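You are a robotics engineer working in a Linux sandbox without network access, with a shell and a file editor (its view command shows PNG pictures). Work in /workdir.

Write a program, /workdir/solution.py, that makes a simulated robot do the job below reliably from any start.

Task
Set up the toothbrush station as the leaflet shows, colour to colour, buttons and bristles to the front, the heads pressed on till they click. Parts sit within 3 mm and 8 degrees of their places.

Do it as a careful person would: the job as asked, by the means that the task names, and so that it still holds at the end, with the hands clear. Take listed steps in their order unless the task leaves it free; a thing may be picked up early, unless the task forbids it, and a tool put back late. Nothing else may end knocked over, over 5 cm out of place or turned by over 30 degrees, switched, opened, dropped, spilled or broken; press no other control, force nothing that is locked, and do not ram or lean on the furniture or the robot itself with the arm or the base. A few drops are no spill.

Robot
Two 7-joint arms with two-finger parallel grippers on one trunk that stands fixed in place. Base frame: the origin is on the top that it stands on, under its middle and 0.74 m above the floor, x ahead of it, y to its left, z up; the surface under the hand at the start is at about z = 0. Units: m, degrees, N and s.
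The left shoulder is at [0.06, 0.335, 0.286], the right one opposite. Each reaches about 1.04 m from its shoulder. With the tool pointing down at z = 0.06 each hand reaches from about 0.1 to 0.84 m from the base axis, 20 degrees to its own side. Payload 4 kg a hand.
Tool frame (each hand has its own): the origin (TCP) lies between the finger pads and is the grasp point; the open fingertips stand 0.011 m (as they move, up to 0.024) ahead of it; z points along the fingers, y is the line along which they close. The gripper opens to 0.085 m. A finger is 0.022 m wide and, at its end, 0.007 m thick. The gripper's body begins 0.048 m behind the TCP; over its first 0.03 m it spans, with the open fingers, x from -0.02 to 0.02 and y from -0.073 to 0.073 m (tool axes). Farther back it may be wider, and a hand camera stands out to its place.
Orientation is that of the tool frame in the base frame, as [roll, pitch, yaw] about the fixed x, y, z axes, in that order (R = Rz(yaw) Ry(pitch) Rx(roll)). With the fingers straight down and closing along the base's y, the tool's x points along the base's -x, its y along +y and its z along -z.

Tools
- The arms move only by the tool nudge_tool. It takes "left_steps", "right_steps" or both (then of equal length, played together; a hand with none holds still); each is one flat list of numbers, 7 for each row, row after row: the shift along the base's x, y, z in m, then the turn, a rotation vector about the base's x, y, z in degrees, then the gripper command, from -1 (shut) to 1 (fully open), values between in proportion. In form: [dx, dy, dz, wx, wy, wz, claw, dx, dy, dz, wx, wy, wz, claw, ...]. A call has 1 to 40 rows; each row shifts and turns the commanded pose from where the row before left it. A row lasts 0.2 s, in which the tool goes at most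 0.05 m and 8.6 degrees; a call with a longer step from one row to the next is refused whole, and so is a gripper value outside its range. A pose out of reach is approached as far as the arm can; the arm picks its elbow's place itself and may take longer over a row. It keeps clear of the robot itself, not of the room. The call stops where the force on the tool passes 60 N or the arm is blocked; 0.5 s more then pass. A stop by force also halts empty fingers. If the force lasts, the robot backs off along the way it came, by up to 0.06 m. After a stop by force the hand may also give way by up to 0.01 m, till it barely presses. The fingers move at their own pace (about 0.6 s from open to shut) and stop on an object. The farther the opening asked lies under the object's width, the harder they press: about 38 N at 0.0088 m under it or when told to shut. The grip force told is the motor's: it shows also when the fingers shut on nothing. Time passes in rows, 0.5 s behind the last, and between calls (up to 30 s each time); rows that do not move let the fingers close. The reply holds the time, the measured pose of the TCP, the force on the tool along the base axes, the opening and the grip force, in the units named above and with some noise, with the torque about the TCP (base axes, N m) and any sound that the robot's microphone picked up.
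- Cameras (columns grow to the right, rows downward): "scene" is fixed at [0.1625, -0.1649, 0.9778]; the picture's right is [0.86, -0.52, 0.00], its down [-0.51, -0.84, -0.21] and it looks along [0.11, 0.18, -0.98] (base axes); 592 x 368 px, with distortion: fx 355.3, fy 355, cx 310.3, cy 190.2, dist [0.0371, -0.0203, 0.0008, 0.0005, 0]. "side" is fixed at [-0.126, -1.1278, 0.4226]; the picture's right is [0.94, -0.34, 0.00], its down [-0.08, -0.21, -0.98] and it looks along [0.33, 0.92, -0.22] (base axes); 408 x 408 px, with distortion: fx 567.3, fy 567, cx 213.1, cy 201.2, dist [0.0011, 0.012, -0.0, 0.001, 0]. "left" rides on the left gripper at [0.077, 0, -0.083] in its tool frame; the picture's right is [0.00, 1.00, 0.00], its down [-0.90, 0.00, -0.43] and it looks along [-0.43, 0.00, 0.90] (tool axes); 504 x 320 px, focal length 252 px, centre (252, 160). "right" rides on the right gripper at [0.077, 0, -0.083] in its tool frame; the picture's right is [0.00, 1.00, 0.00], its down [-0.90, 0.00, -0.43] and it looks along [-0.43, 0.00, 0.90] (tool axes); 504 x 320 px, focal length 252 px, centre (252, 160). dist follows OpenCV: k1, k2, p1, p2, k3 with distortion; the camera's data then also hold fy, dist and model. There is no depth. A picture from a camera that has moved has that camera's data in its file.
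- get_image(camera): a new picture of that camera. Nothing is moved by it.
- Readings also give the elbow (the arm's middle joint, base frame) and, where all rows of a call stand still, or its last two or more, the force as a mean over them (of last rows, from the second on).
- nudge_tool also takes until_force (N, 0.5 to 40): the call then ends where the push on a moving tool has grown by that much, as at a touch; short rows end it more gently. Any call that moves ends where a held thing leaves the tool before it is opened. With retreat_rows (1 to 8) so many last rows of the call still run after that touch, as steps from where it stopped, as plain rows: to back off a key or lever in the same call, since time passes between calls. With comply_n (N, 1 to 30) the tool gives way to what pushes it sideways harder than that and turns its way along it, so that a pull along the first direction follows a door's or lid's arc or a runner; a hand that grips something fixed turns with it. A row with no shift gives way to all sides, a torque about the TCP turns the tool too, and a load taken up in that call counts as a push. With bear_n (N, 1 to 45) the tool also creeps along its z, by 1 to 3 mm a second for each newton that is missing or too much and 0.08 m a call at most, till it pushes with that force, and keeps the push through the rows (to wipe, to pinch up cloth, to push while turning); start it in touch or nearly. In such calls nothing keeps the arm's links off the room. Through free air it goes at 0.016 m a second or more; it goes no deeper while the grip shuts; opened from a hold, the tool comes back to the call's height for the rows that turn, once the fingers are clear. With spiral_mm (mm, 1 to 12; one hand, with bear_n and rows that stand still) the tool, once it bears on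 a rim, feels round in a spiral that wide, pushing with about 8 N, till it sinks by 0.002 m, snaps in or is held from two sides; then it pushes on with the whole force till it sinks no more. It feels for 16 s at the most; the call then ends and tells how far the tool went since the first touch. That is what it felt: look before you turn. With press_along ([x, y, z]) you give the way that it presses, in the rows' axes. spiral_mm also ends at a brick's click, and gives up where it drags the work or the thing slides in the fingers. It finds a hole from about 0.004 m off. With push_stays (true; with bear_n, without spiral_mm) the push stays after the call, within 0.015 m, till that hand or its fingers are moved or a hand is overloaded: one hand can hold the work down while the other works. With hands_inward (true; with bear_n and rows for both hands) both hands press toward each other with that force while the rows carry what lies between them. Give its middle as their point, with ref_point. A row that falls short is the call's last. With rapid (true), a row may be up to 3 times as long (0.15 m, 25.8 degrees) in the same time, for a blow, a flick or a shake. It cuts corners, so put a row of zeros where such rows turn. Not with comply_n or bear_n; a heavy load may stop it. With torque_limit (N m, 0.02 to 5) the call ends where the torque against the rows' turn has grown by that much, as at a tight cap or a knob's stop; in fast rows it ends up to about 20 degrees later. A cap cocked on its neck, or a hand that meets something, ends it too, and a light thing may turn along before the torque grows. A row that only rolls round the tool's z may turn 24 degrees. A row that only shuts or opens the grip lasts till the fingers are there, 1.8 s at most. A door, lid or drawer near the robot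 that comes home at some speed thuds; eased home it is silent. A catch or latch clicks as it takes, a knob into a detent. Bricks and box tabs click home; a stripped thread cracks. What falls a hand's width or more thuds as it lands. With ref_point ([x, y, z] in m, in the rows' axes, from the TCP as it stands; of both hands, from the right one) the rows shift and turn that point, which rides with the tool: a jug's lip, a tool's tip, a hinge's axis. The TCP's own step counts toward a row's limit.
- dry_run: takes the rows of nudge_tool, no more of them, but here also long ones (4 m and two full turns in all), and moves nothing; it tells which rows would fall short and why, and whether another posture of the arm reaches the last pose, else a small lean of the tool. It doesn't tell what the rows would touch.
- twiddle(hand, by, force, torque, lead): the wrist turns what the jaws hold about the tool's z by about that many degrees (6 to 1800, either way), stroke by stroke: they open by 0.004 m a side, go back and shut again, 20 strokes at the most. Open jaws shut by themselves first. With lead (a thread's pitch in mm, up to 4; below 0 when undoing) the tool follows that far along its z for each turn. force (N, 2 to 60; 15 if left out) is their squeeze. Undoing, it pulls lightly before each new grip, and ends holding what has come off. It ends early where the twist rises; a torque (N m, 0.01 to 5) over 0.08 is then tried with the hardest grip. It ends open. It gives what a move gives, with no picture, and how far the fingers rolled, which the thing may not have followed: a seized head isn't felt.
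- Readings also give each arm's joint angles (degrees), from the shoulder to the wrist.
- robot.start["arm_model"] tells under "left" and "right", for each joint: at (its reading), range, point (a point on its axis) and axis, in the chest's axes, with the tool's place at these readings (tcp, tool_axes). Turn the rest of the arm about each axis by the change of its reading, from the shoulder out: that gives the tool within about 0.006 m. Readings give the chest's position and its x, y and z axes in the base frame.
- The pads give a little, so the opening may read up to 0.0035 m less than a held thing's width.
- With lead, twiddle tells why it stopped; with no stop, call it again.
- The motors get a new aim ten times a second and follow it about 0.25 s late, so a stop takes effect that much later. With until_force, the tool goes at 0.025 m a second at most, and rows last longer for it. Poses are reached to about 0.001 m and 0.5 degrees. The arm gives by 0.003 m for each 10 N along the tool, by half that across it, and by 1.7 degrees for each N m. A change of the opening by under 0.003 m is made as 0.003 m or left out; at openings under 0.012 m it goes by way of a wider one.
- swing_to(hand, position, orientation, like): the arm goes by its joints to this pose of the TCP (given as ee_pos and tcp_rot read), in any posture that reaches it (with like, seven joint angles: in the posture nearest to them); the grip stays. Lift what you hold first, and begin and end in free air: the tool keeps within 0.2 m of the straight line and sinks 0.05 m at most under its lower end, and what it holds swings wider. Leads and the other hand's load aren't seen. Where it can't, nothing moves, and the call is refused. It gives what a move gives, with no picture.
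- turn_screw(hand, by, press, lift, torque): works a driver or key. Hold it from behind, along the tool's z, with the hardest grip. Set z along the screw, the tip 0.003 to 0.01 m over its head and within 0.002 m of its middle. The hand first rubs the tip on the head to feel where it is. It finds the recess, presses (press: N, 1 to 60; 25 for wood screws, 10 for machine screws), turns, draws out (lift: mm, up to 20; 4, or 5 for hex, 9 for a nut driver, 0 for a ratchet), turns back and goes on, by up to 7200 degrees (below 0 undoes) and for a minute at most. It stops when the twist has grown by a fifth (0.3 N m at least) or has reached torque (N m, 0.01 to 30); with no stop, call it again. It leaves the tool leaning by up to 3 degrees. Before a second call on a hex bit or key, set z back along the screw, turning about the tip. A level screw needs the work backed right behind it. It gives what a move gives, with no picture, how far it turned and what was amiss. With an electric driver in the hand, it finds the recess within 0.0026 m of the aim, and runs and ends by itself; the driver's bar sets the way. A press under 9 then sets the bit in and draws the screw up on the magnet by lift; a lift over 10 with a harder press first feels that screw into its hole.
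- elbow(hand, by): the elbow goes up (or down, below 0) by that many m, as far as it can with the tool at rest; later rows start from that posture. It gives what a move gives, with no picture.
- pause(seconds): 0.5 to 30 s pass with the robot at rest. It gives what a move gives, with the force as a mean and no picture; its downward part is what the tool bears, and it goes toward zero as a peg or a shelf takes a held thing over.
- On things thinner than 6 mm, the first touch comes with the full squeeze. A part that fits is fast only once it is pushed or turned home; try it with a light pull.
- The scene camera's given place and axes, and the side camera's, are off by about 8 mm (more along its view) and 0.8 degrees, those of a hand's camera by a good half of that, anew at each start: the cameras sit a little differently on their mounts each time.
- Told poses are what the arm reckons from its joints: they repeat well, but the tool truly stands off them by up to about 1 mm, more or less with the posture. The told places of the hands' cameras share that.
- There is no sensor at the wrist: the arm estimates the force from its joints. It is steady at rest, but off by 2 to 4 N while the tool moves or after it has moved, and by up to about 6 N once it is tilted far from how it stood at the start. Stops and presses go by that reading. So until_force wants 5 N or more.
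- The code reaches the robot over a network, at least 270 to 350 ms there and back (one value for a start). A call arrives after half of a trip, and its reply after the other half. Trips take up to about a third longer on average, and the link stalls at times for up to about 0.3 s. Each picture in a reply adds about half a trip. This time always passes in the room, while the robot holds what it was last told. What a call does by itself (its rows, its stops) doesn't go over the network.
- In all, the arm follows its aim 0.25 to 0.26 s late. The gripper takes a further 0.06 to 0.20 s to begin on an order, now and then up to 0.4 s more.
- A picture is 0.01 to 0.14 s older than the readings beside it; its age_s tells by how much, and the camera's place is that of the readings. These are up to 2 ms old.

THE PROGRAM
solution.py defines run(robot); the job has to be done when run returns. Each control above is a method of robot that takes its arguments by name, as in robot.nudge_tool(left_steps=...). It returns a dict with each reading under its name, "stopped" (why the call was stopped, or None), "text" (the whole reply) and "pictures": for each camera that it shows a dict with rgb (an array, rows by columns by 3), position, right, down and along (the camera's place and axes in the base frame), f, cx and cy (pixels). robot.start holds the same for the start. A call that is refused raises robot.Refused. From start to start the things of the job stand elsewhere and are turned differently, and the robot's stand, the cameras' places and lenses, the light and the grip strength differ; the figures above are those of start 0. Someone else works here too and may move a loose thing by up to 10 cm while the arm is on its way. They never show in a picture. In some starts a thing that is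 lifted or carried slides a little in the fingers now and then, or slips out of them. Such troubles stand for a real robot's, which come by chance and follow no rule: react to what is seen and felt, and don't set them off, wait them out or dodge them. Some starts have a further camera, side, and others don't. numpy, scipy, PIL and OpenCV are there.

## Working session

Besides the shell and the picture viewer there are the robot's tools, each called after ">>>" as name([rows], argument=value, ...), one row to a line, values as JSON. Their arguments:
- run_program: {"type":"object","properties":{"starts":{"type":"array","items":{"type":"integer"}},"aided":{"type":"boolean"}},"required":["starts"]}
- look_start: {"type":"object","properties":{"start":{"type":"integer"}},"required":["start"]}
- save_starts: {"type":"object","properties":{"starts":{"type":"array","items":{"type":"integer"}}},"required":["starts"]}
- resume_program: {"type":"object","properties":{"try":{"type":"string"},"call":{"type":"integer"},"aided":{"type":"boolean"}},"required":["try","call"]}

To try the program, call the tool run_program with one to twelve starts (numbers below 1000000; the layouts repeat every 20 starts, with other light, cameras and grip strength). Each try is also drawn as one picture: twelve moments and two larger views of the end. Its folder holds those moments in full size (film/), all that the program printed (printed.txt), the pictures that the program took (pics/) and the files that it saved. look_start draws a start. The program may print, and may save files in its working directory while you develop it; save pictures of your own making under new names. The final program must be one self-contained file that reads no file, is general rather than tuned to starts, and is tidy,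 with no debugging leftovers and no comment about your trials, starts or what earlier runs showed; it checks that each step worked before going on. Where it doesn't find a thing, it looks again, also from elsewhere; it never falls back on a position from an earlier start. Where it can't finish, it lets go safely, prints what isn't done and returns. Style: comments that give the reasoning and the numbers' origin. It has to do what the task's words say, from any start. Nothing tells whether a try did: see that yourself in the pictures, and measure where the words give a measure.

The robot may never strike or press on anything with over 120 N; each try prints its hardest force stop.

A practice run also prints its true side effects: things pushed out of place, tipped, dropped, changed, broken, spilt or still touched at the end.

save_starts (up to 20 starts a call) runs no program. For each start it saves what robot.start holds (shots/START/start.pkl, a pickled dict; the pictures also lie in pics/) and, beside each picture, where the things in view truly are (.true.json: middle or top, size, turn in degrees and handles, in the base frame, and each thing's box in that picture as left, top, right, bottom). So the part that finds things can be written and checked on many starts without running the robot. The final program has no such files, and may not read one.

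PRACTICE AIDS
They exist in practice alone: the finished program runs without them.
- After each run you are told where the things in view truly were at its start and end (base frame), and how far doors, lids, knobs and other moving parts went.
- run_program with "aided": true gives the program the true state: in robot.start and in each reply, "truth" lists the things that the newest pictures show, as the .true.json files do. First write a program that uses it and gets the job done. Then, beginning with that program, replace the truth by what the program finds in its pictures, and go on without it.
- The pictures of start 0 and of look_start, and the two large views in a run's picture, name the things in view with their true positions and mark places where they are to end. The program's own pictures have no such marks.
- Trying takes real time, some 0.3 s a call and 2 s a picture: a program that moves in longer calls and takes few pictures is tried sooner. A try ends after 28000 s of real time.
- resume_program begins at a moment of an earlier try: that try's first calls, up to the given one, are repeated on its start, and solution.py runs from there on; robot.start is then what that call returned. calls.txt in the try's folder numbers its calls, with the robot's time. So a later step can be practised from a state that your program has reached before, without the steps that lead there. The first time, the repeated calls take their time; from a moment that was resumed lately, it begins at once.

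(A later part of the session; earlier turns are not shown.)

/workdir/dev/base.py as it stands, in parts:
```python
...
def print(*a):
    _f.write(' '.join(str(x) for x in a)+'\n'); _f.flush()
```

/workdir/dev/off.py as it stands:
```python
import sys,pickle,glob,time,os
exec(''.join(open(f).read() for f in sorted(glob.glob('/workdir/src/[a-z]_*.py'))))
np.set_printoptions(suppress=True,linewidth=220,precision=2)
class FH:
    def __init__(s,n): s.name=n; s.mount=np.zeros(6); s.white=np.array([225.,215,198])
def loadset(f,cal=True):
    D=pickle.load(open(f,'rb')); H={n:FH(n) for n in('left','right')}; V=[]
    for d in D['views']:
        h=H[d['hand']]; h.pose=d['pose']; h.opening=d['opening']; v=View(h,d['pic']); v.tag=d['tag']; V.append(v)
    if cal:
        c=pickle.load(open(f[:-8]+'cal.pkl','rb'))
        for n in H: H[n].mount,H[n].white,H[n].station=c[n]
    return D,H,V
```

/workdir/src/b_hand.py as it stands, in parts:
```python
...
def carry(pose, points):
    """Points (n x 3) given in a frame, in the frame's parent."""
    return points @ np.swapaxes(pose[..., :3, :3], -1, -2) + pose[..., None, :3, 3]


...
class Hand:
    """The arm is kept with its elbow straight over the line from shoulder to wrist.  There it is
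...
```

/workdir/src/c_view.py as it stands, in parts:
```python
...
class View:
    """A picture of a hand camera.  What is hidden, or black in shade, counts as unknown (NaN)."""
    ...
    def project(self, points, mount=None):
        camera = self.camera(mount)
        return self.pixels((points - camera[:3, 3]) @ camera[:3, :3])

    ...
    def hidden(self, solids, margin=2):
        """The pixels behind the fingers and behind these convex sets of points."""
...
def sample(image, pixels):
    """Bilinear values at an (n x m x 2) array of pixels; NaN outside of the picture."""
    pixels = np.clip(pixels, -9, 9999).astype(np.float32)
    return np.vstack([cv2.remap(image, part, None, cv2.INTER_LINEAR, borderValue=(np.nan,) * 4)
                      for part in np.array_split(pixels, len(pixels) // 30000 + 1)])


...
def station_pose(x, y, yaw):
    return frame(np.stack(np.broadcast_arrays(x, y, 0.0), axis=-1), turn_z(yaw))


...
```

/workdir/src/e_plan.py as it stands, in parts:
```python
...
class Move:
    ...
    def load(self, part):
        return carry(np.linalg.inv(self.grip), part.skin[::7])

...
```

```bash
cd /workdir; cat > dev/t37.py <<'E'
# casts over many starts: white of the station, green of the board
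exec(open('/workdir/dev/k.py').read())
def shot_views(n):
    st=pickle.load(open(f'/workdir/shots/{n}/start.pkl','rb')); Rb=type('R',(),dict(start=st))()
    for name in('left','right'):
        h=Hand(Rb,name); T=json.load(open(f'/workdir/shots/{n}/pics/000_{name}.true.json'))['things']
        S=[t for t in T if 'station' in t['name']]
        S=S or [t for t in json.load(open(f'/workdir/shots/{n}/pics/000_scene.true.json'))['things'] if 'station' in t['name']]
        v=View(h,st['pictures'][name]); v.raw=st['pictures'][name]['rgb']
        if S: yield v,np.array([*S[0]['centre'][:2],0.]),T
ALL=sorted(int(d) for d in os.listdir('/workdir/shots'))
if __name__=='__main__':
    R=[]
    for n in ALL:
        for v,S,T in shot_views(n):
            hid=v.hidden([]); im=np.where(hid[...,None],np.nan,v.rgb).astype(np.float32)
            pts=carry(station_pose(*S),np.array([[x,y,.033] for x in(-.031,.031) for y in np.linspace(-.06,.09,20)]))
            w=sample(im,v.project(pts)[None])[0]; w=w[np.isfinite(w[:,0])]
            pts=carry(station_pose(*S),np.array([[x,y,.009] for x in(-.1,-.08,.12,.1,0) for y in np.linspace(-.3,.3,20)]))
            g=sample(im,v.project(pts)[None])[0]; g=g[np.isfinite(g[:,0])]
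            if len(w)>12 and len(g)>15: R.append([n,v.hand.side,*np.median(w,0),*np.median(g,0)])
    R=np.array(R); np.save('/workdir/dev/casts.npy',R); print(len(R))
    c=np.log(R[:,[2,3]]/R[:,[3,4]]); g=np.log(R[:,[5,6]]/R[:,[6,7]])
    for nm,a in(('white lnR/G',c[:,0]),('white lnG/B',c[:,1]),('G',R[:,3]),('board lnR/G',g[:,0]),('board lnG/B',g[:,1]),('boardG',R[:,6])): print(nm,np.percentile(a,[0,2,10,50,90,98,100]))
    o=np.argsort(c.sum(1)); print(R[o[:8]].round()); print(R[o[-8:]].round()); print(R[np.argsort(R[:,3])[[0,1,2,3,-4,-3,-2,-1]]].round())
E
OMP_NUM_THREADS=1 python3 dev/t37.py
```

```text
183
white lnR/G [-0.08 -0.03  0.    0.04  0.07  0.1   0.12]
white lnG/B [-0.01  0.    0.03  0.07  0.12  0.15  0.19]
G [160.11 166.34 185.03 216.67 245.61 254.29 254.79]
board lnR/G [-0.39 -0.34 -0.29 -0.22 -0.13 -0.06 -0.01]
board lnG/B [0.12 0.21 0.25 0.33 0.4  0.44 0.52]
boardG [ 48.66  54.82  70.43  86.4  108.67 123.14 182.16]
[[209.  -1. 234. 253. 249.  76. 113.  86.]
 [297.  -1. 212. 229. 223.  70.  95.  76.]
 [245.   1. 213. 226. 222.  50.  71.  51.]
 [252.  -1. 196. 204. 205.  58.  82.  68.]
 [236.  -1. 254. 254. 254. 150. 182. 132.]
 [305.   1. 254. 254. 254.  82. 108.  90.]
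 [246.   1. 255. 255. 254.  66.  86.  56.]
 [280.   1. 255. 255. 254.  80.  99.  70.]]
[[ 18.  -1. 251. 228. 205.  99. 109.  80.]
 [239.   1. 239. 221. 194.  53.  65.  43.]
 [296.  -1. 200. 186. 158.  68.  86.  58.]
 [216.  -1. 240. 215. 189.  91. 104.  73.]
 [ 16.  -1. 180. 164. 142.  59.  73.  50.]
 [221.  -1. 186. 175. 146.  67.  86.  59.]
 [278.  -1. 210. 187. 159.  70.  84.  54.]
 [259.  -1. 184. 163. 135.  79.  93.  64.]]
[[318.  -1. 164. 160. 141.  51.  70.  48.]
 [272.  -1. 171. 161. 141.  70.  89.  63.]
 [259.  -1. 184. 163. 135.  79.  93.  64.]
 [ 16.  -1. 180. 164. 142.  59.  73.  50.]
 [ 13.   1. 254. 254. 252.  74.  75.  61.]
 [280.  -1. 255. 254. 238.  96. 119.  85.]
 [280.   1. 255. 255. 254.  80.  99.  70.]
 [246.   1. 255. 255. 254.  66.  86.  56.]]
```

```bash
cd /workdir; wc -l src/*.py; cat dev/mk.sh; cat src/a_head.py src/b_hand.py
```

```text
   19 src/a_head.py
  333 src/b_hand.py
  195 src/c_view.py
  461 src/d_parts.py
  265 src/e_plan.py
  413 src/f_job.py
 1686 total
#!/bin/bash
# mk.sh [python dict]: dev build; mk.sh final: final build
cd /workdir
python3 - "$1" <<'P'
import glob,sys
s='\n\n'.join(open(f).read().rstrip('\n')+'\n' for f in sorted(glob.glob('src/[a-z]_*.py')))
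if sys.argv[1]!='final': s+=open('dev/dbg.py').read().replace('#CFG#','CFG = '+(sys.argv[1] or '{}'))
open('solution.py','w').write(s); compile(s,'solution.py','exec')
P
"""Set up the toothbrush station: handles, rings, heads (pressed till they click), sand timer.

Everything is found with the two hand cameras.  They are first calibrated on the station's
coloured socket frames.  Each part is then located by fitting its outline to colour evidence in
several pictures, and a grasp is chosen that is free of collisions both where the part lies and
where it has to go.  A part that cannot go there in one grasp is first stood up or laid out on a
free spot.  Every step ends with a look, and what is not in its place is done again.

Units are m, degrees and N.  The kit's measures were taken from calibrated close-up pictures,
the gripper's from its data sheet.
"""
from copy import copy
from functools import lru_cache

import cv2
import numpy as np
from scipy.optimize import least_squares
from scipy.spatial.transform import Rotation

# ---------------------------------------------------------------------------------------------
# Poses
# ---------------------------------------------------------------------------------------------
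UP = np.array([0.0, 0.0, 1.0])
DOWN = np.diag([-1.0, 1.0, -1.0])  # fingers down, closing along y, camera on the robot's side


def turn(vector):
    """Rotation matrices from rotation vectors in degrees."""
    return Rotation.from_rotvec(np.array(vector, float), degrees=True).as_matrix()


def turn_z(angle):
    return turn(np.multiply.outer(angle, UP))


def unit(vectors):
    return vectors / np.linalg.norm(vectors, axis=-1, keepdims=True)


def angle_between(a, b):
    return np.degrees(np.arccos(np.clip(np.sum(a * b, axis=-1), -1, 1)))


def upright_turn(axis):
    """Rotation vector of the shortest turn that takes the vertical to this axis."""
    return unit(np.cross(UP, axis) + [1e-9, 0, 0]) * angle_between(axis, UP)[..., None]


def frame(place, axes=np.eye(3)):
    """Homogeneous transforms (also many at once)."""
    shape = np.broadcast_shapes(np.shape(place)[:-1], np.shape(axes)[:-2])
    result = np.zeros(shape + (4, 4))
    result[..., :3, :3], result[..., :3, 3], result[..., 3, 3] = axes, place, 1
    return result


def carry(pose, points):
    """Points (n x 3) given in a frame, in the frame's parent."""
    return points @ np.swapaxes(pose[..., :3, :3], -1, -2) + pose[..., None, :3, 3]


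def raised(pose, height):
    return frame(np.multiply.outer(height, UP)) @ pose


def tool_pose(coordinates):
    """From (x, y, z, lean about x, lean about y, yaw): DOWN is first yawed, then leant."""
    q = np.array(coordinates, float)
    flat = q.reshape(-1, 6)
    axes = turn(flat[:, [3, 4, 4]] * [1, 1, 0]) @ turn_z(flat[:, 5]) @ DOWN
    return frame(q[..., :3], axes.reshape(q.shape[:-1] + (3, 3)))


def lean_of(poses):
    return angle_between(poses[..., :3, 2], -UP)


def combinations(*values):
    return [grid.ravel() for grid in np.meshgrid(*[np.array(v, float) for v in values], indexing='ij')]


def ramp(value, low, high):
    return np.clip((value - low) / (high - low), 0, 1)


# ---------------------------------------------------------------------------------------------
# The gripper (tool frame)
# ---------------------------------------------------------------------------------------------
FULL_OPENING = 0.085
PAD_HALF_WIDTH, PAD_LENGTH = 0.011, 0.0375
CAMERA_PLACE = np.array([0.077, 0.0, -0.083])
CAMERA_ALONG = np.array([-0.43, 0.0, 0.90])
WRIST_BACK, UPPER_ARM, FOREARM = 0.31, 0.421, 0.314  # from the arm model
FOOT_ZONE = 0.06  # the robot keeps its gripper this far from the axis of an arm's foot, but for near the table


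def fingertip(opening):
    """How far the fingertips stand ahead of the TCP: they swing on 57.5 mm links."""
    return np.sqrt(0.0575 ** 2 - (opening / 2 - 0.0057) ** 2) - 0.033


def box_corners(x, y, z):
    return np.array([[a, b, c] for a in x for b in y for c in z], float)


def finger_blocks(opening):
    """Both fingers as convex blocks, each a pair of rectangles (x range, y range, z)."""
    inner, tip = opening / 2, fingertip(opening)
    pad, link = (-PAD_HALF_WIDTH, PAD_HALF_WIDTH), (-0.0195, 0.0195)
    blocks = [
        [(pad, (inner, inner + 0.007), tip), (pad, (inner, inner + 0.013), tip - 0.006)],
        [(pad, (inner, inner + 0.013), tip - 0.006), (pad, (inner, inner + 0.014), tip - 0.034)],
        [((-0.0135, 0.0135), (inner + 0.002, inner + 0.016), tip - 0.034),
         ((-0.0135, 0.0135), (inner + 0.002, inner + 0.030), tip - 0.051)],
        [((-0.0135, 0.0135), (inner + 0.015, inner + 0.030), tip - 0.051),
         ((-0.0135, 0.0135), (0.040, 0.073), -0.076)],
        [(link, (inner + 0.002, inner + 0.014), tip - 0.038), (link, (0.006, 0.020), -0.075)],
    ]
    return blocks + [[(x, (-y[1], -y[0]), z) for x, y, z in block] for block in blocks]


def spaced(low, high, spacing):
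    return np.linspace(low, high, int(np.ceil(np.max(np.abs(np.subtract(high, low))) / spacing)) + 1)


def block_points(blocks, spacing):
    """Points on the surfaces of such blocks."""
    points = []
    for block in blocks:
        layers = spaced(*[np.r_[x, y, z] for x, y, z in block], spacing)
        for number, (x0, x1, y0, y1, z) in enumerate(layers):
            points += [(x, y, z) for x in spaced(x0, x1, spacing) for y in spaced(y0, y1, spacing)
                       if number in (0, len(layers) - 1) or x in (x0, x1) or y in (y0, y1)]
    return np.array(points)


@lru_cache(maxsize=None)
def finger_points(opening):
    return block_points(finger_blocks(opening), 0.007)


def body_points():
    boxes = [((-0.02, 0.02), (-0.042, 0.042), (-0.048, -0.078)),  # palm
             ((0.04, 0.10), (-0.02, 0.02), (-0.074, -0.112)),  # camera
             ((-0.062, -0.033), (-0.015, 0.015), (-0.08, -0.122)),  # cable plug
             ((0.03, 0.075), (-0.045, 0.045), (-0.17, -0.20))]  # wrist module
    around = np.linspace(0, 2 * np.pi, 24, endpoint=False)
    tube = [(r * np.cos(a), r * np.sin(a), z) for a in around for r, z in
            [(0.03, -0.076)] + [(0.042 if z > -0.15 else 0.047, z) for z in spaced(-0.076, -0.36, 0.018)]]
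    return np.vstack([block_points([[(x, y, z) for z in ends] for x, y, ends in boxes], 0.013), tube])


BODY_POINTS = body_points()


# ---------------------------------------------------------------------------------------------
# One arm with its gripper and camera
# ---------------------------------------------------------------------------------------------
class Hand:
    """The arm is kept with its elbow straight over the line from shoulder to wrist.  There it is
    clear of the wall, and its joints follow from the tool's pose alone."""

    def __init__(self, robot, name):
        self.robot, self.name = robot, name
        self.side = 1 if name == 'left' else -1
        self.shoulder = np.array([0.06, 0.335 * self.side, 0.286])
        self.park = tool_pose([0.36, 0.36 * self.side, 0.36, 0, 0, 180])  # last joint in mid-range
        self.mount = np.zeros(6)  # the camera's shift (m) and turn (rad) from its told place
        self.white = np.array([225.0, 215.0, 198.0])  # under warm room light, until it is measured
        self.wall = 0.47  # y of the wall on the left: as near as it may be, until the station is found
        self.jaws = FULL_OPENING  # the opening that is asked for
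        self.load = None  # points of the held part, in the tool frame
        self.clicked = False  # whether a click was heard since the last grasp
        self.take_reply(robot.start)

    def take_reply(self, reply):
        axes = Rotation.from_euler('xyz', reply[self.name + '_tcp_rot'], degrees=True).as_matrix()
        self.pose = frame(reply[self.name + '_ee_pos'], axes)
        self.opening = reply[self.name + '_opening']
        self.squeeze = reply[self.name + '_finger_force']
        self.elbow = np.array(reply[self.name + '_elbow'], float)
        self.joints = np.array(reply[self.name + '_joint angles'], float)
        self.stopped = reply.get('stopped')
        self.clicked |= any('heard' in line and ('snap' in line or 'click' in line)
                            for line in reply.get('text', '').splitlines())

    def call(self, control, **arguments):
        """A call that is refused moves nothing, and counts as stopped."""
        try:
            self.take_reply(control(**arguments))
        except self.robot.Refused:
            self.stopped = 'refused'

    def posture(self, poses):
        """For tool poses: the way from shoulder to wrist, the elbow's place, the wrist's bend (below
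        0 where it would fold the other way) and the last joint's angle."""
        along = poses[..., :3, 2]
        reach = poses[..., :3, 3] - WRIST_BACK * along - self.shoulder
        length = np.linalg.norm(reach, axis=-1, keepdims=True)
        line = reach / length
        across = unit(np.cross(line, UP))
        share = np.clip((FOREARM ** 2 + length ** 2 - UPPER_ARM ** 2) / (2 * FOREARM * length), -1, 1)
        forearm = line * share - np.cross(across, line) * np.sqrt(1 - share ** 2)
        hinge = np.cross(along, forearm)
        bend = angle_between(forearm, along) * np.sign(np.sum(hinge * across, axis=-1))
        twist = np.arctan2(-np.sum(hinge * poses[..., :3, 0], axis=-1), np.sum(hinge * poses[..., :3, 1], axis=-1))
        return reach, self.shoulder + reach - FOREARM * forearm, bend, np.degrees(twist)

    def strain(self, poses):
        """0 for an easy pose, up to 1 at the end of what the arm is asked for, more beyond that.  The
        elbow folds to a reach of 0.25 m, the wrist bends to 117 degrees, the last joint turns to 175.
        The links have to pass 0.1 m in front of the camera mast, which stands at the origin."""
        reach, elbow, bend, twist = self.posture(poses)
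        length = np.linalg.norm(reach, axis=-1)
        inmost = self.shoulder + reach / np.maximum(1, -reach[..., 1:2] / self.shoulder[1])  # up to the middle
        from_mast = np.maximum(inmost[..., 0], inmost[..., 1] * self.side)
        return np.max([np.zeros_like(length), (0.31 - length) / 0.04, (length - 0.66) / 0.05,
                       (25 - bend) / 15, (bend - 95) / 15, (abs(twist) - 120) / 40,
                       (elbow[..., 1] - self.wall + 0.16) / 0.075, (0.14 - from_mast) / 0.04], axis=0)

    def coordinates(self, pose):
        """The inverse of tool_pose.  Paths are straight in these, so the yaw is counted in the same
        turn as the last joint: then no path crosses that joint's end."""
        lean = upright_turn(-pose[..., :3, 2])
        level = turn(-lean) @ pose[..., :3, :3] @ DOWN
        reach, _, _, twist = self.posture(pose)
        about = 180 + np.degrees(np.arctan2(reach[..., 1], reach[..., 0])) + twist
        yaw = about + (np.degrees(np.arctan2(level[..., 1, 0], level[..., 0, 0])) - about + 180) % 360 - 180
        return np.concatenate([pose[..., :3, 3], lean[..., :2], yaw[..., None]], axis=-1)

    def between(self, start, end, step, angle):
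        """Poses from just after start to end, at most a step (m) and an angle apart."""
        a, b = self.coordinates(start), self.coordinates(end)
        swing = np.linalg.norm(b[3:5] - a[3:5]) + abs(b[5] - a[5])
        count = int(max(1, np.ceil(np.linalg.norm(b[:3] - a[:3]) / step), np.ceil(swing / angle)))
        return list(tool_pose(np.linspace(a, b, count + 1)[1:]))

    def over(self, pose, height):
        """The pose raised, and moved outward if the fingers or the load are in the zone round the foot."""
        points = np.vstack([finger_points(self.jaws)] + ([] if self.load is None else [self.load]))
        lack = FOOT_ZONE + 0.009 - np.linalg.norm((carry(pose, points) - self.shoulder)[:, :2], axis=1).min()
        return frame(max(0, lack) * unit((pose[:3, 3] - self.shoulder) * [1, 1, 0])) @ raised(pose, height)

    def nudge(self, poses, **options):
        steps = []
        for last, pose in zip([self.pose, *poses], poses):
            spin = Rotation.from_matrix(pose[:3, :3] @ last[:3, :3].T).as_rotvec(degrees=True)
            steps += [*(pose[:3, 3] - last[:3, 3]), *spin, 2 * self.jaws / FULL_OPENING - 1]
        self.call(self.robot.nudge_tool, **{self.name + '_steps': [float(v) for v in steps]}, **options)

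    def holding(self):
        """Empty fingers go on to the opening that was asked for."""
        return self.opening > self.jaws + 0.003 and self.squeeze > 5

    def move(self, *path, step=0.045):
        """Through free air; False if the arm fell short or lost its load.  As the tool turns, the elbow
        swings aside by up to 2 mm a degree.  The rows are split so that it can be put back in time."""
        step, angle = (step, 8.3) if self.load is None else (min(step, 0.02), 5)
        poses, limit = [self.pose], self.wall - 0.07  # 0.04 m from the wall the elbow would touch it
        for start, end in zip([self.pose, *path], path):
            if not np.allclose(start, end, atol=0.0005):  # a still row keeps the corner from being cut
                poses += self.between(start, end, step, angle) + [end]
        while len(poses) > 2:
            ahead, before = np.array(poses[:-1]), self.elbow[1]
            turned = np.cumsum(Rotation.from_matrix(ahead[1:, :3, :3] @ ahead[:-1, :3, :3].swapaxes(1, 2)).magnitude())
            elbows = self.posture(ahead)[1][:, 1]
            worst = np.maximum.accumulate(before + elbows[1:] - elbows[0] + 0.002 * np.degrees(turned))
            count = np.clip(np.sum((worst < limit) & (np.degrees(turned) < 130)), 1, 39)
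            self.nudge(poses[:count + 1])  # the first row makes up for what the last call missed
            poses = poses[count:]
            if self.stopped or self.miss(poses[0]) > 0.012 or (self.load is not None and not self.holding()):
                return False
            if np.linalg.norm(self.elbow - self.posture(self.pose)[1]) > 0.14:
                self.call(self.robot.elbow, hand=self.name, by=0.1)
            if self.elbow[1] > max(limit - 0.05, self.posture(self.pose)[1][1] + 0.01):
                self.tuck_elbow()
            if self.elbow[1] > max(limit, before + 0.002):
                return False
        return True

    def tuck_elbow(self):
        """Swing the elbow up to 60 mm away from the wall.  If no joint turns by over 45 degrees, the tool
        strays by 5 mm at most on the way."""
        model = {key: np.array(values) for key, values in self.robot.start['arm_model'][self.name].items()}

        def places(joints):
            """Three points of the tool and the elbow's y, which is given less weight."""
            links = [np.eye(4)]
            for point, axis, angle in zip(model['point'], model['axis'], joints - model['at']):
                links.append(links[-1] @ frame(point, turn(axis * angle)) @ frame(-point))
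            return np.r_[carry(links[7], model['tcp'] + 0.1 * np.eye(3)).ravel(), 0.2 * carry(links[3], model['point'])[3, 1]]

        wanted = places(self.joints) - np.r_[np.zeros(9), 0.2 * 0.06]
        change = least_squares(lambda joints: places(joints) - wanted, self.joints, x_scale=10).x - self.joints
        self.swing(self.pose, self.joints + change / max(1, abs(change).max() / 45))

    def feel(self, target, force, step=0.002):
        """Toward the target until something pushes back with this force; True if it did.  A stop comes
        0.25 s late, so at 2 mm a row the push grows by another 8 N."""
        poses = self.between(self.pose, target, step, 4)
        for first in range(0, len(poses), 40):
            self.nudge(poses[first:first + 40], until_force=force)
            if self.stopped:
                return True
        return False

    def miss(self, target):
        """How far off the tool is, at the TCP or at the ends of what it may hold."""
        points = np.array([[0, 0, 0], [0, 0, 0.12], [0.05, 0, 0]])
        return np.linalg.norm(carry(self.pose, points) - carry(target, points), axis=1).max()

    def trim(self, target, point=(0, 0, 0)):
        """Bring this point (tool frame) to where the target has it.  The joints' friction leaves 0.5 mm
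        at random after every move, so only what is well over that is worth another try."""
        for tolerance in (0.0009, 0.0014, 0.0025):
            if np.linalg.norm((self.pose - target) @ np.r_[point, 1]) < tolerance:
                return True
            if tolerance < 0.002:
                self.nudge(self.between(self.pose, target, 0.01, 4))
        return False

    def set_jaws(self, opening):
        self.jaws = float(np.clip(opening, 0, FULL_OPENING))
        self.nudge([self.pose] * 2)

    def wound_up(self):
        """While the upper arm is about upright, joints 1 and 3 may turn against each other toward their
        ends.  At the park it is upright, so that there they can be turned back without a wide swing."""
        return abs(self.joints[[0, 2]]).max() > 125

    def swing(self, pose, joints):
        angles = Rotation.from_matrix(pose[:3, :3]).as_euler('xyz', degrees=True)
        self.call(self.robot.swing_to, hand=self.name, position=pose[:3, 3].tolist(),
                  orientation=angles.tolist(), like=[float(angle) for angle in joints])

    def swing_to_park(self):
        """From any posture to the one that the paths are planned for."""
        self.move(raised(self.pose, max(0, self.park[2, 3] - self.pose[2, 3])), step=0.03)
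        self.swing(self.park, [0, 10, 0, 80, 0, 90, 0])
        if self.stopped:
            self.move(self.park)

    def picture(self):
        return View(self, self.robot.get_image(camera=self.name)['pictures'][self.name])


def looking_at(point, distance, lean_x=0.0, lean_y=0.0, yaw=180.0):
    """The tool poses that have this point in the middle of the hand camera's picture."""
    distance, *angles = np.broadcast_arrays(distance, 0, 0, 0, lean_x, lean_y, yaw)
    offset = CAMERA_PLACE + np.multiply.outer(distance, CAMERA_ALONG)
    return frame(point) @ tool_pose(np.stack(angles, axis=-1)) @ frame(-offset)
```

```bash
cd /workdir; cat src/c_view.py
```

```text
# ---------------------------------------------------------------------------------------------
# Pictures
# ---------------------------------------------------------------------------------------------
def chroma(rgb, white):
    """log(R/G) and log(G/B) against white, which shade hardly changes.  The cameras bleach
    highlights, which the inner logarithm undoes; the 12 calms the noise in the dark."""
    level = np.log(-np.log(1 - np.minimum(rgb * white[1] / white + 12, 270) / 280))
    return level[..., :2] - level[..., 1:]


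def oddness(rgb, white):
    """How much each pixel stands out from its surroundings.  A median over twice a head's width
    keeps the borders between large areas and wipes out all that is slim."""
    around = cv2.medianBlur(rgb.astype(np.uint8), 45).astype(np.float32)
    tint = np.linalg.norm(chroma(rgb, white) - chroma(around, white), axis=-1)
    return ramp(np.hypot(tint, 0.4 * np.log((rgb[..., 1] + 12) / (around[..., 1] + 12))), 0.08, 0.25)


def colour_evidence(rgb, white, colour):
    """How surely each pixel has this colour, from 0 to 1.  The chromas are: board (-0.3, 0.3),
    wood (0.1, 0.2) to (0.45, 0.6), blue (-0.6, -0.85), pink (0.9, -0.3), orange (1.05, 1.0),
    yellow (0.3, 1.6), bristles and sand (-0.35, -0.2).  Each ramp is centred about halfway to the
    neighbouring colour."""
    if colour == 'hole':  # darker than its neighbourhood
        level = rgb.max(axis=2) + 5
        return 1 - cv2.GaussianBlur(level, (0, 0), 1) / cv2.GaussianBlur(cv2.dilate(level, np.ones((13, 13))), (0, 0), 2)
    red, warm = np.moveaxis(chroma(rgb, white), -1, 0)
    lit = ramp(rgb[..., 1] / white[1], 0.12, 0.25)
    if colour == 'blue':
        return ramp(-warm, 0.15, 0.55) * ramp(-red, -0.3, -0.1)
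    if colour == 'pink':
        return ramp(red - warm, 0.2, 0.8) * ramp(red, 0.15, 0.4) * ramp(-warm, -0.3, -0.1)
    if colour == 'orange':
        return ramp(red, 0.48, 0.8) * ramp(warm, 0.2, 0.45) * ramp(red - 0.45 * warm, 0, 0.25)
    if colour == 'yellow':
        return ramp(warm - red, 0.25, 0.55) * ramp(warm, 0.65, 1.0)
    if colour == 'cyan':
        cyan = ramp(-red, 0.05, 0.2) * ramp(-warm, -0.12, 0.02) * ramp(warm, -0.6, -0.4) * lit
        return cyan * oddness(rgb, white) * ramp(-rgb[..., 0], -225, -205)  # overexposed white looks cool, too
    # A head is 'pale': in shade it takes on the wood's tint, but it is slim, and neither green nor gaudy.
    pale = ramp(np.hypot(red + 0.31, warm - 0.29), 0.12, 0.26) * ramp(-np.hypot(red - 0.05, warm - 0.1), -0.6, -0.45)
    pale *= ramp(rgb[..., 1], 12, 28)  # its black shadow has no colour either
    return cv2.morphologyEx((pale * oddness(rgb, white)).astype(np.float32), cv2.MORPH_OPEN, np.ones((3, 3)))


class View:
    """A picture of a hand camera.  What is hidden, or black in shade, counts as unknown (NaN)."""

    def __init__(self, hand, picture):
        self.hand, self.tool, self.opening = hand, hand.pose, hand.opening
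        self.rgb = cv2.GaussianBlur(np.asarray(picture['rgb'], np.float32), (0, 0), 0.6)
        axes = np.array([picture['right'], picture['down'], picture['along']]).T
        self.told = frame(picture['position'], Rotation.from_matrix(axes).as_matrix())
        self.focal = picture['f']
        self.centre = np.array([picture['cx'], picture['cy']]) - 0.5

    def camera(self, mount=None):
        mount = self.hand.mount if mount is None else mount
        return self.told @ frame(mount[:3], turn(np.degrees(mount[3:])))

    @property
    def eye(self):
        return self.camera()[:3, 3]

    def pixels(self, local):
        return local[..., :2] / np.maximum(local[..., 2:], 1e-3) * self.focal + self.centre

    def project(self, points, mount=None):
        camera = self.camera(mount)
        return self.pixels((points - camera[:3, 3]) @ camera[:3, :3])

    def rays(self, pixels):
        return np.c_[(pixels - self.centre) / self.focal, np.ones(len(pixels))] @ self.camera()[:3, :3].T

    def hidden(self, solids, margin=2):
        """The pixels behind the fingers and behind these convex sets of points."""
        fingers = [carry(self.tool, np.vstack([box_corners(x, y, [z]) for x, y, z in block]))
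                   for block in finger_blocks(self.opening)]
        mask = np.zeros(self.rgb.shape[:2], np.uint8)
        for points in fingers + list(solids):
            corners = np.clip(self.project(points), -3000, 3000).round().astype(np.int32)
            cv2.fillConvexPoly(mask, cv2.convexHull(corners), 1)
        return cv2.dilate(mask, np.ones((2 * margin + 1,) * 2, np.uint8)) > 0

    def evidence(self, colour, solids=()):
        found = colour_evidence(self.rgb, self.hand.white, colour).astype(np.float32)
        black = cv2.erode(self.rgb.max(axis=2), np.ones((3, 3))) < 14
        found[self.hidden(solids) | (black & (colour not in ('hole', 'pale')))] = np.nan
        return found


def sample(image, pixels):
    """Bilinear values at an (n x m x 2) array of pixels; NaN outside of the picture."""
    pixels = np.clip(pixels, -9, 9999).astype(np.float32)
    return np.vstack([cv2.remap(image, part, None, cv2.INTER_LINEAR, borderValue=(np.nan,) * 4)
                      for part in np.array_split(pixels, len(pixels) // 30000 + 1)])


# ---------------------------------------------------------------------------------------------
# The station.  Its frame: origin on the table under its middle, -x to the front.
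# ---------------------------------------------------------------------------------------------
BOARD_TOP, SOCKET_FLOOR, STATION_TOP = 0.009, 0.017, 0.033
SOCKETS = {'blue': 0.068, 'orange': 0.016, 'pink': -0.036}  # y of each colour's socket
TIMER_HOLE = -0.083
FRAME_HALF = np.array([0.0166, 0.0186])  # outer edge of the 4 mm wide coloured frames
FRAME_TINTS = np.array([[-0.35, -0.94], [0.8, 0.6], [0.97, -0.24]])  # the directions of their chromas


def frame_edges(count):
    """Points on the outer edges of the three coloured frames, and their outward normals."""
    along = np.linspace(-0.75, 0.75, count)
    places = [(side, t) for side in (-1, 1) for t in along] + [(t, side) for side in (-1, 1) for t in along]
    normals = np.c_[np.trunc(places), np.zeros(4 * count)]
    points = [np.c_[places * FRAME_HALF + [0, y], np.full(4 * count, STATION_TOP)] for y in SOCKETS.values()]
    return np.array(points), np.array([normals] * 3)


def station_pose(x, y, yaw):
    return frame(np.stack(np.broadcast_arrays(x, y, 0.0), axis=-1), turn_z(yaw))


def match_station(view, guess, reach, step, yaws, solids=()):
    """Search a grid round the guess (x, y, yaw) for the three frames.  Each is judged against the
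    white beside it, so that the camera's colour cast need not be known yet."""
    points, normals = frame_edges(2)
    tints = chroma(view.rgb, view.hand.white)
    white = ramp(-np.linalg.norm(tints, axis=-1), -0.55, -0.4) * ramp(view.rgb[..., 1] / view.hand.white[1], 0.2, 0.4)
    image = np.dstack([tints, white]).astype(np.float32)
    image[view.hidden(solids)] = np.nan
    x, y = combinations(*[spaced(-reach, reach, step)] * 2)
    best = (0.0, guess)
    for yaw in guess[2] + np.array(yaws, float):
        poses, match = station_pose(guess[0] + x, guess[1] + y, yaw), 0
        for tint, p, n in zip(FRAME_TINTS, points, normals):
            inside, outside = (sample(image, view.project(carry(poses, p + way * n))) for way in (-0.002, 0.004))
            change = (inside - outside)[..., :2]
            along, off = change @ tint, abs(change @ [tint[1], -tint[0]])
            match += np.nan_to_num(ramp(along - off, 0.1, 0.5) * outside[..., 2]).mean(axis=1) / len(FRAME_TINTS)
        i = match.argmax()
        if match[i] > best[0]:
            best = (match[i], np.array([guess[0] + x[i], guess[1] + y[i], yaw]))
    return best


def measure_edges(view, station, solids=()):
    """Find the frames' outer edges within 3 pixels of where this station pose puts them.
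    Returns the model points that were found, their pixels and the edge normals in the picture."""
    points, normals = (a.reshape(-1, 3) for a in frame_edges(9))
    pose = station_pose(*station)
    at, outside, beside = (view.project(carry(pose, points + 0.001 * shift))
                           for shift in (0, normals, np.cross(normals, UP)))
    across = (beside - at)[:, ::-1] * [1, -1]
    across *= (np.sign(np.sum(across * (outside - at), axis=1)) / np.linalg.norm(across, axis=1))[:, None]
    level = view.rgb / view.hand.white
    whiteness = (level.min(axis=2) - 0.7 * level.max(axis=2)).astype(np.float32)  # any colour is low
    whiteness[view.hidden(solids)] = np.nan
    offsets = np.arange(-3.75, 3.8, 0.25)
    profile = sample(whiteness, at[:, None] + offsets[:, None] * across[:, None])
    rise, offsets = np.nan_to_num(profile[:, 6:] - profile[:, :-6]), offsets[3:-3]
    peak = rise.max(axis=1, keepdims=True)
    weight = np.clip(rise - 0.6 * peak, 0, None) * (abs(offsets - offsets[rise.argmax(axis=1), None]) < 1.6)
    shift = weight @ offsets / (weight.sum(axis=1) + 1e-9)
    found = (peak[:, 0] > 0.07) & np.isfinite(profile).all(axis=1)
    return points[found], (at + shift[:, None] * across)[found], across[found]


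def fit_station(views, guesses, calibrate, solids=()):
    """The station's (x, y, yaw) from the frames' edges, and with calibrate also the mount of
    the camera.  Blur moves every edge outward alike, which is one more unknown."""
    hand = views[0].hand
    unknowns = np.r_[np.mean(guesses, axis=0), 0.0, hand.mount if calibrate else []]
    for _ in range(3):
        edges = [measure_edges(view, guess, solids) for view, guess in zip(views, guesses)]

        def residuals(u):
            mount = u[4:] if calibrate else hand.mount
            errors = [np.sum((view.project(carry(station_pose(*u[:3]), points), mount) - at) * across, axis=1) + u[3]
                      for view, (points, at, across) in zip(views, edges)]
            # Mounts are told to about 4 mm and 0.45 degrees; that counts as 0.3 pixels.
            return np.concatenate(errors + [u[3:4], 0.3 * mount / ([0.004] * 3 + [0.008] * 3)])

        scale = np.array([1e-3, 1e-3, 0.3, 1] + [1e-3] * 6)[:len(unknowns)]
        unknowns = least_squares(residuals, unknowns, loss='soft_l1', f_scale=0.4, x_scale=scale).x
        guesses = [unknowns[:3]] * len(views)
        if calibrate:
            hand.mount = unknowns[4:]
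    return unknowns[:3], int(np.sum(abs(residuals(unknowns)[:-7]) < 0.7))


def station_white(view, station):
    points, normals = (a.reshape(-1, 3) for a in frame_edges(5))
    around = carry(station_pose(*station), points + 0.006 * normals)
    return np.nanmedian(sample(view.rgb, view.project(around)[None])[0], axis=0)
```

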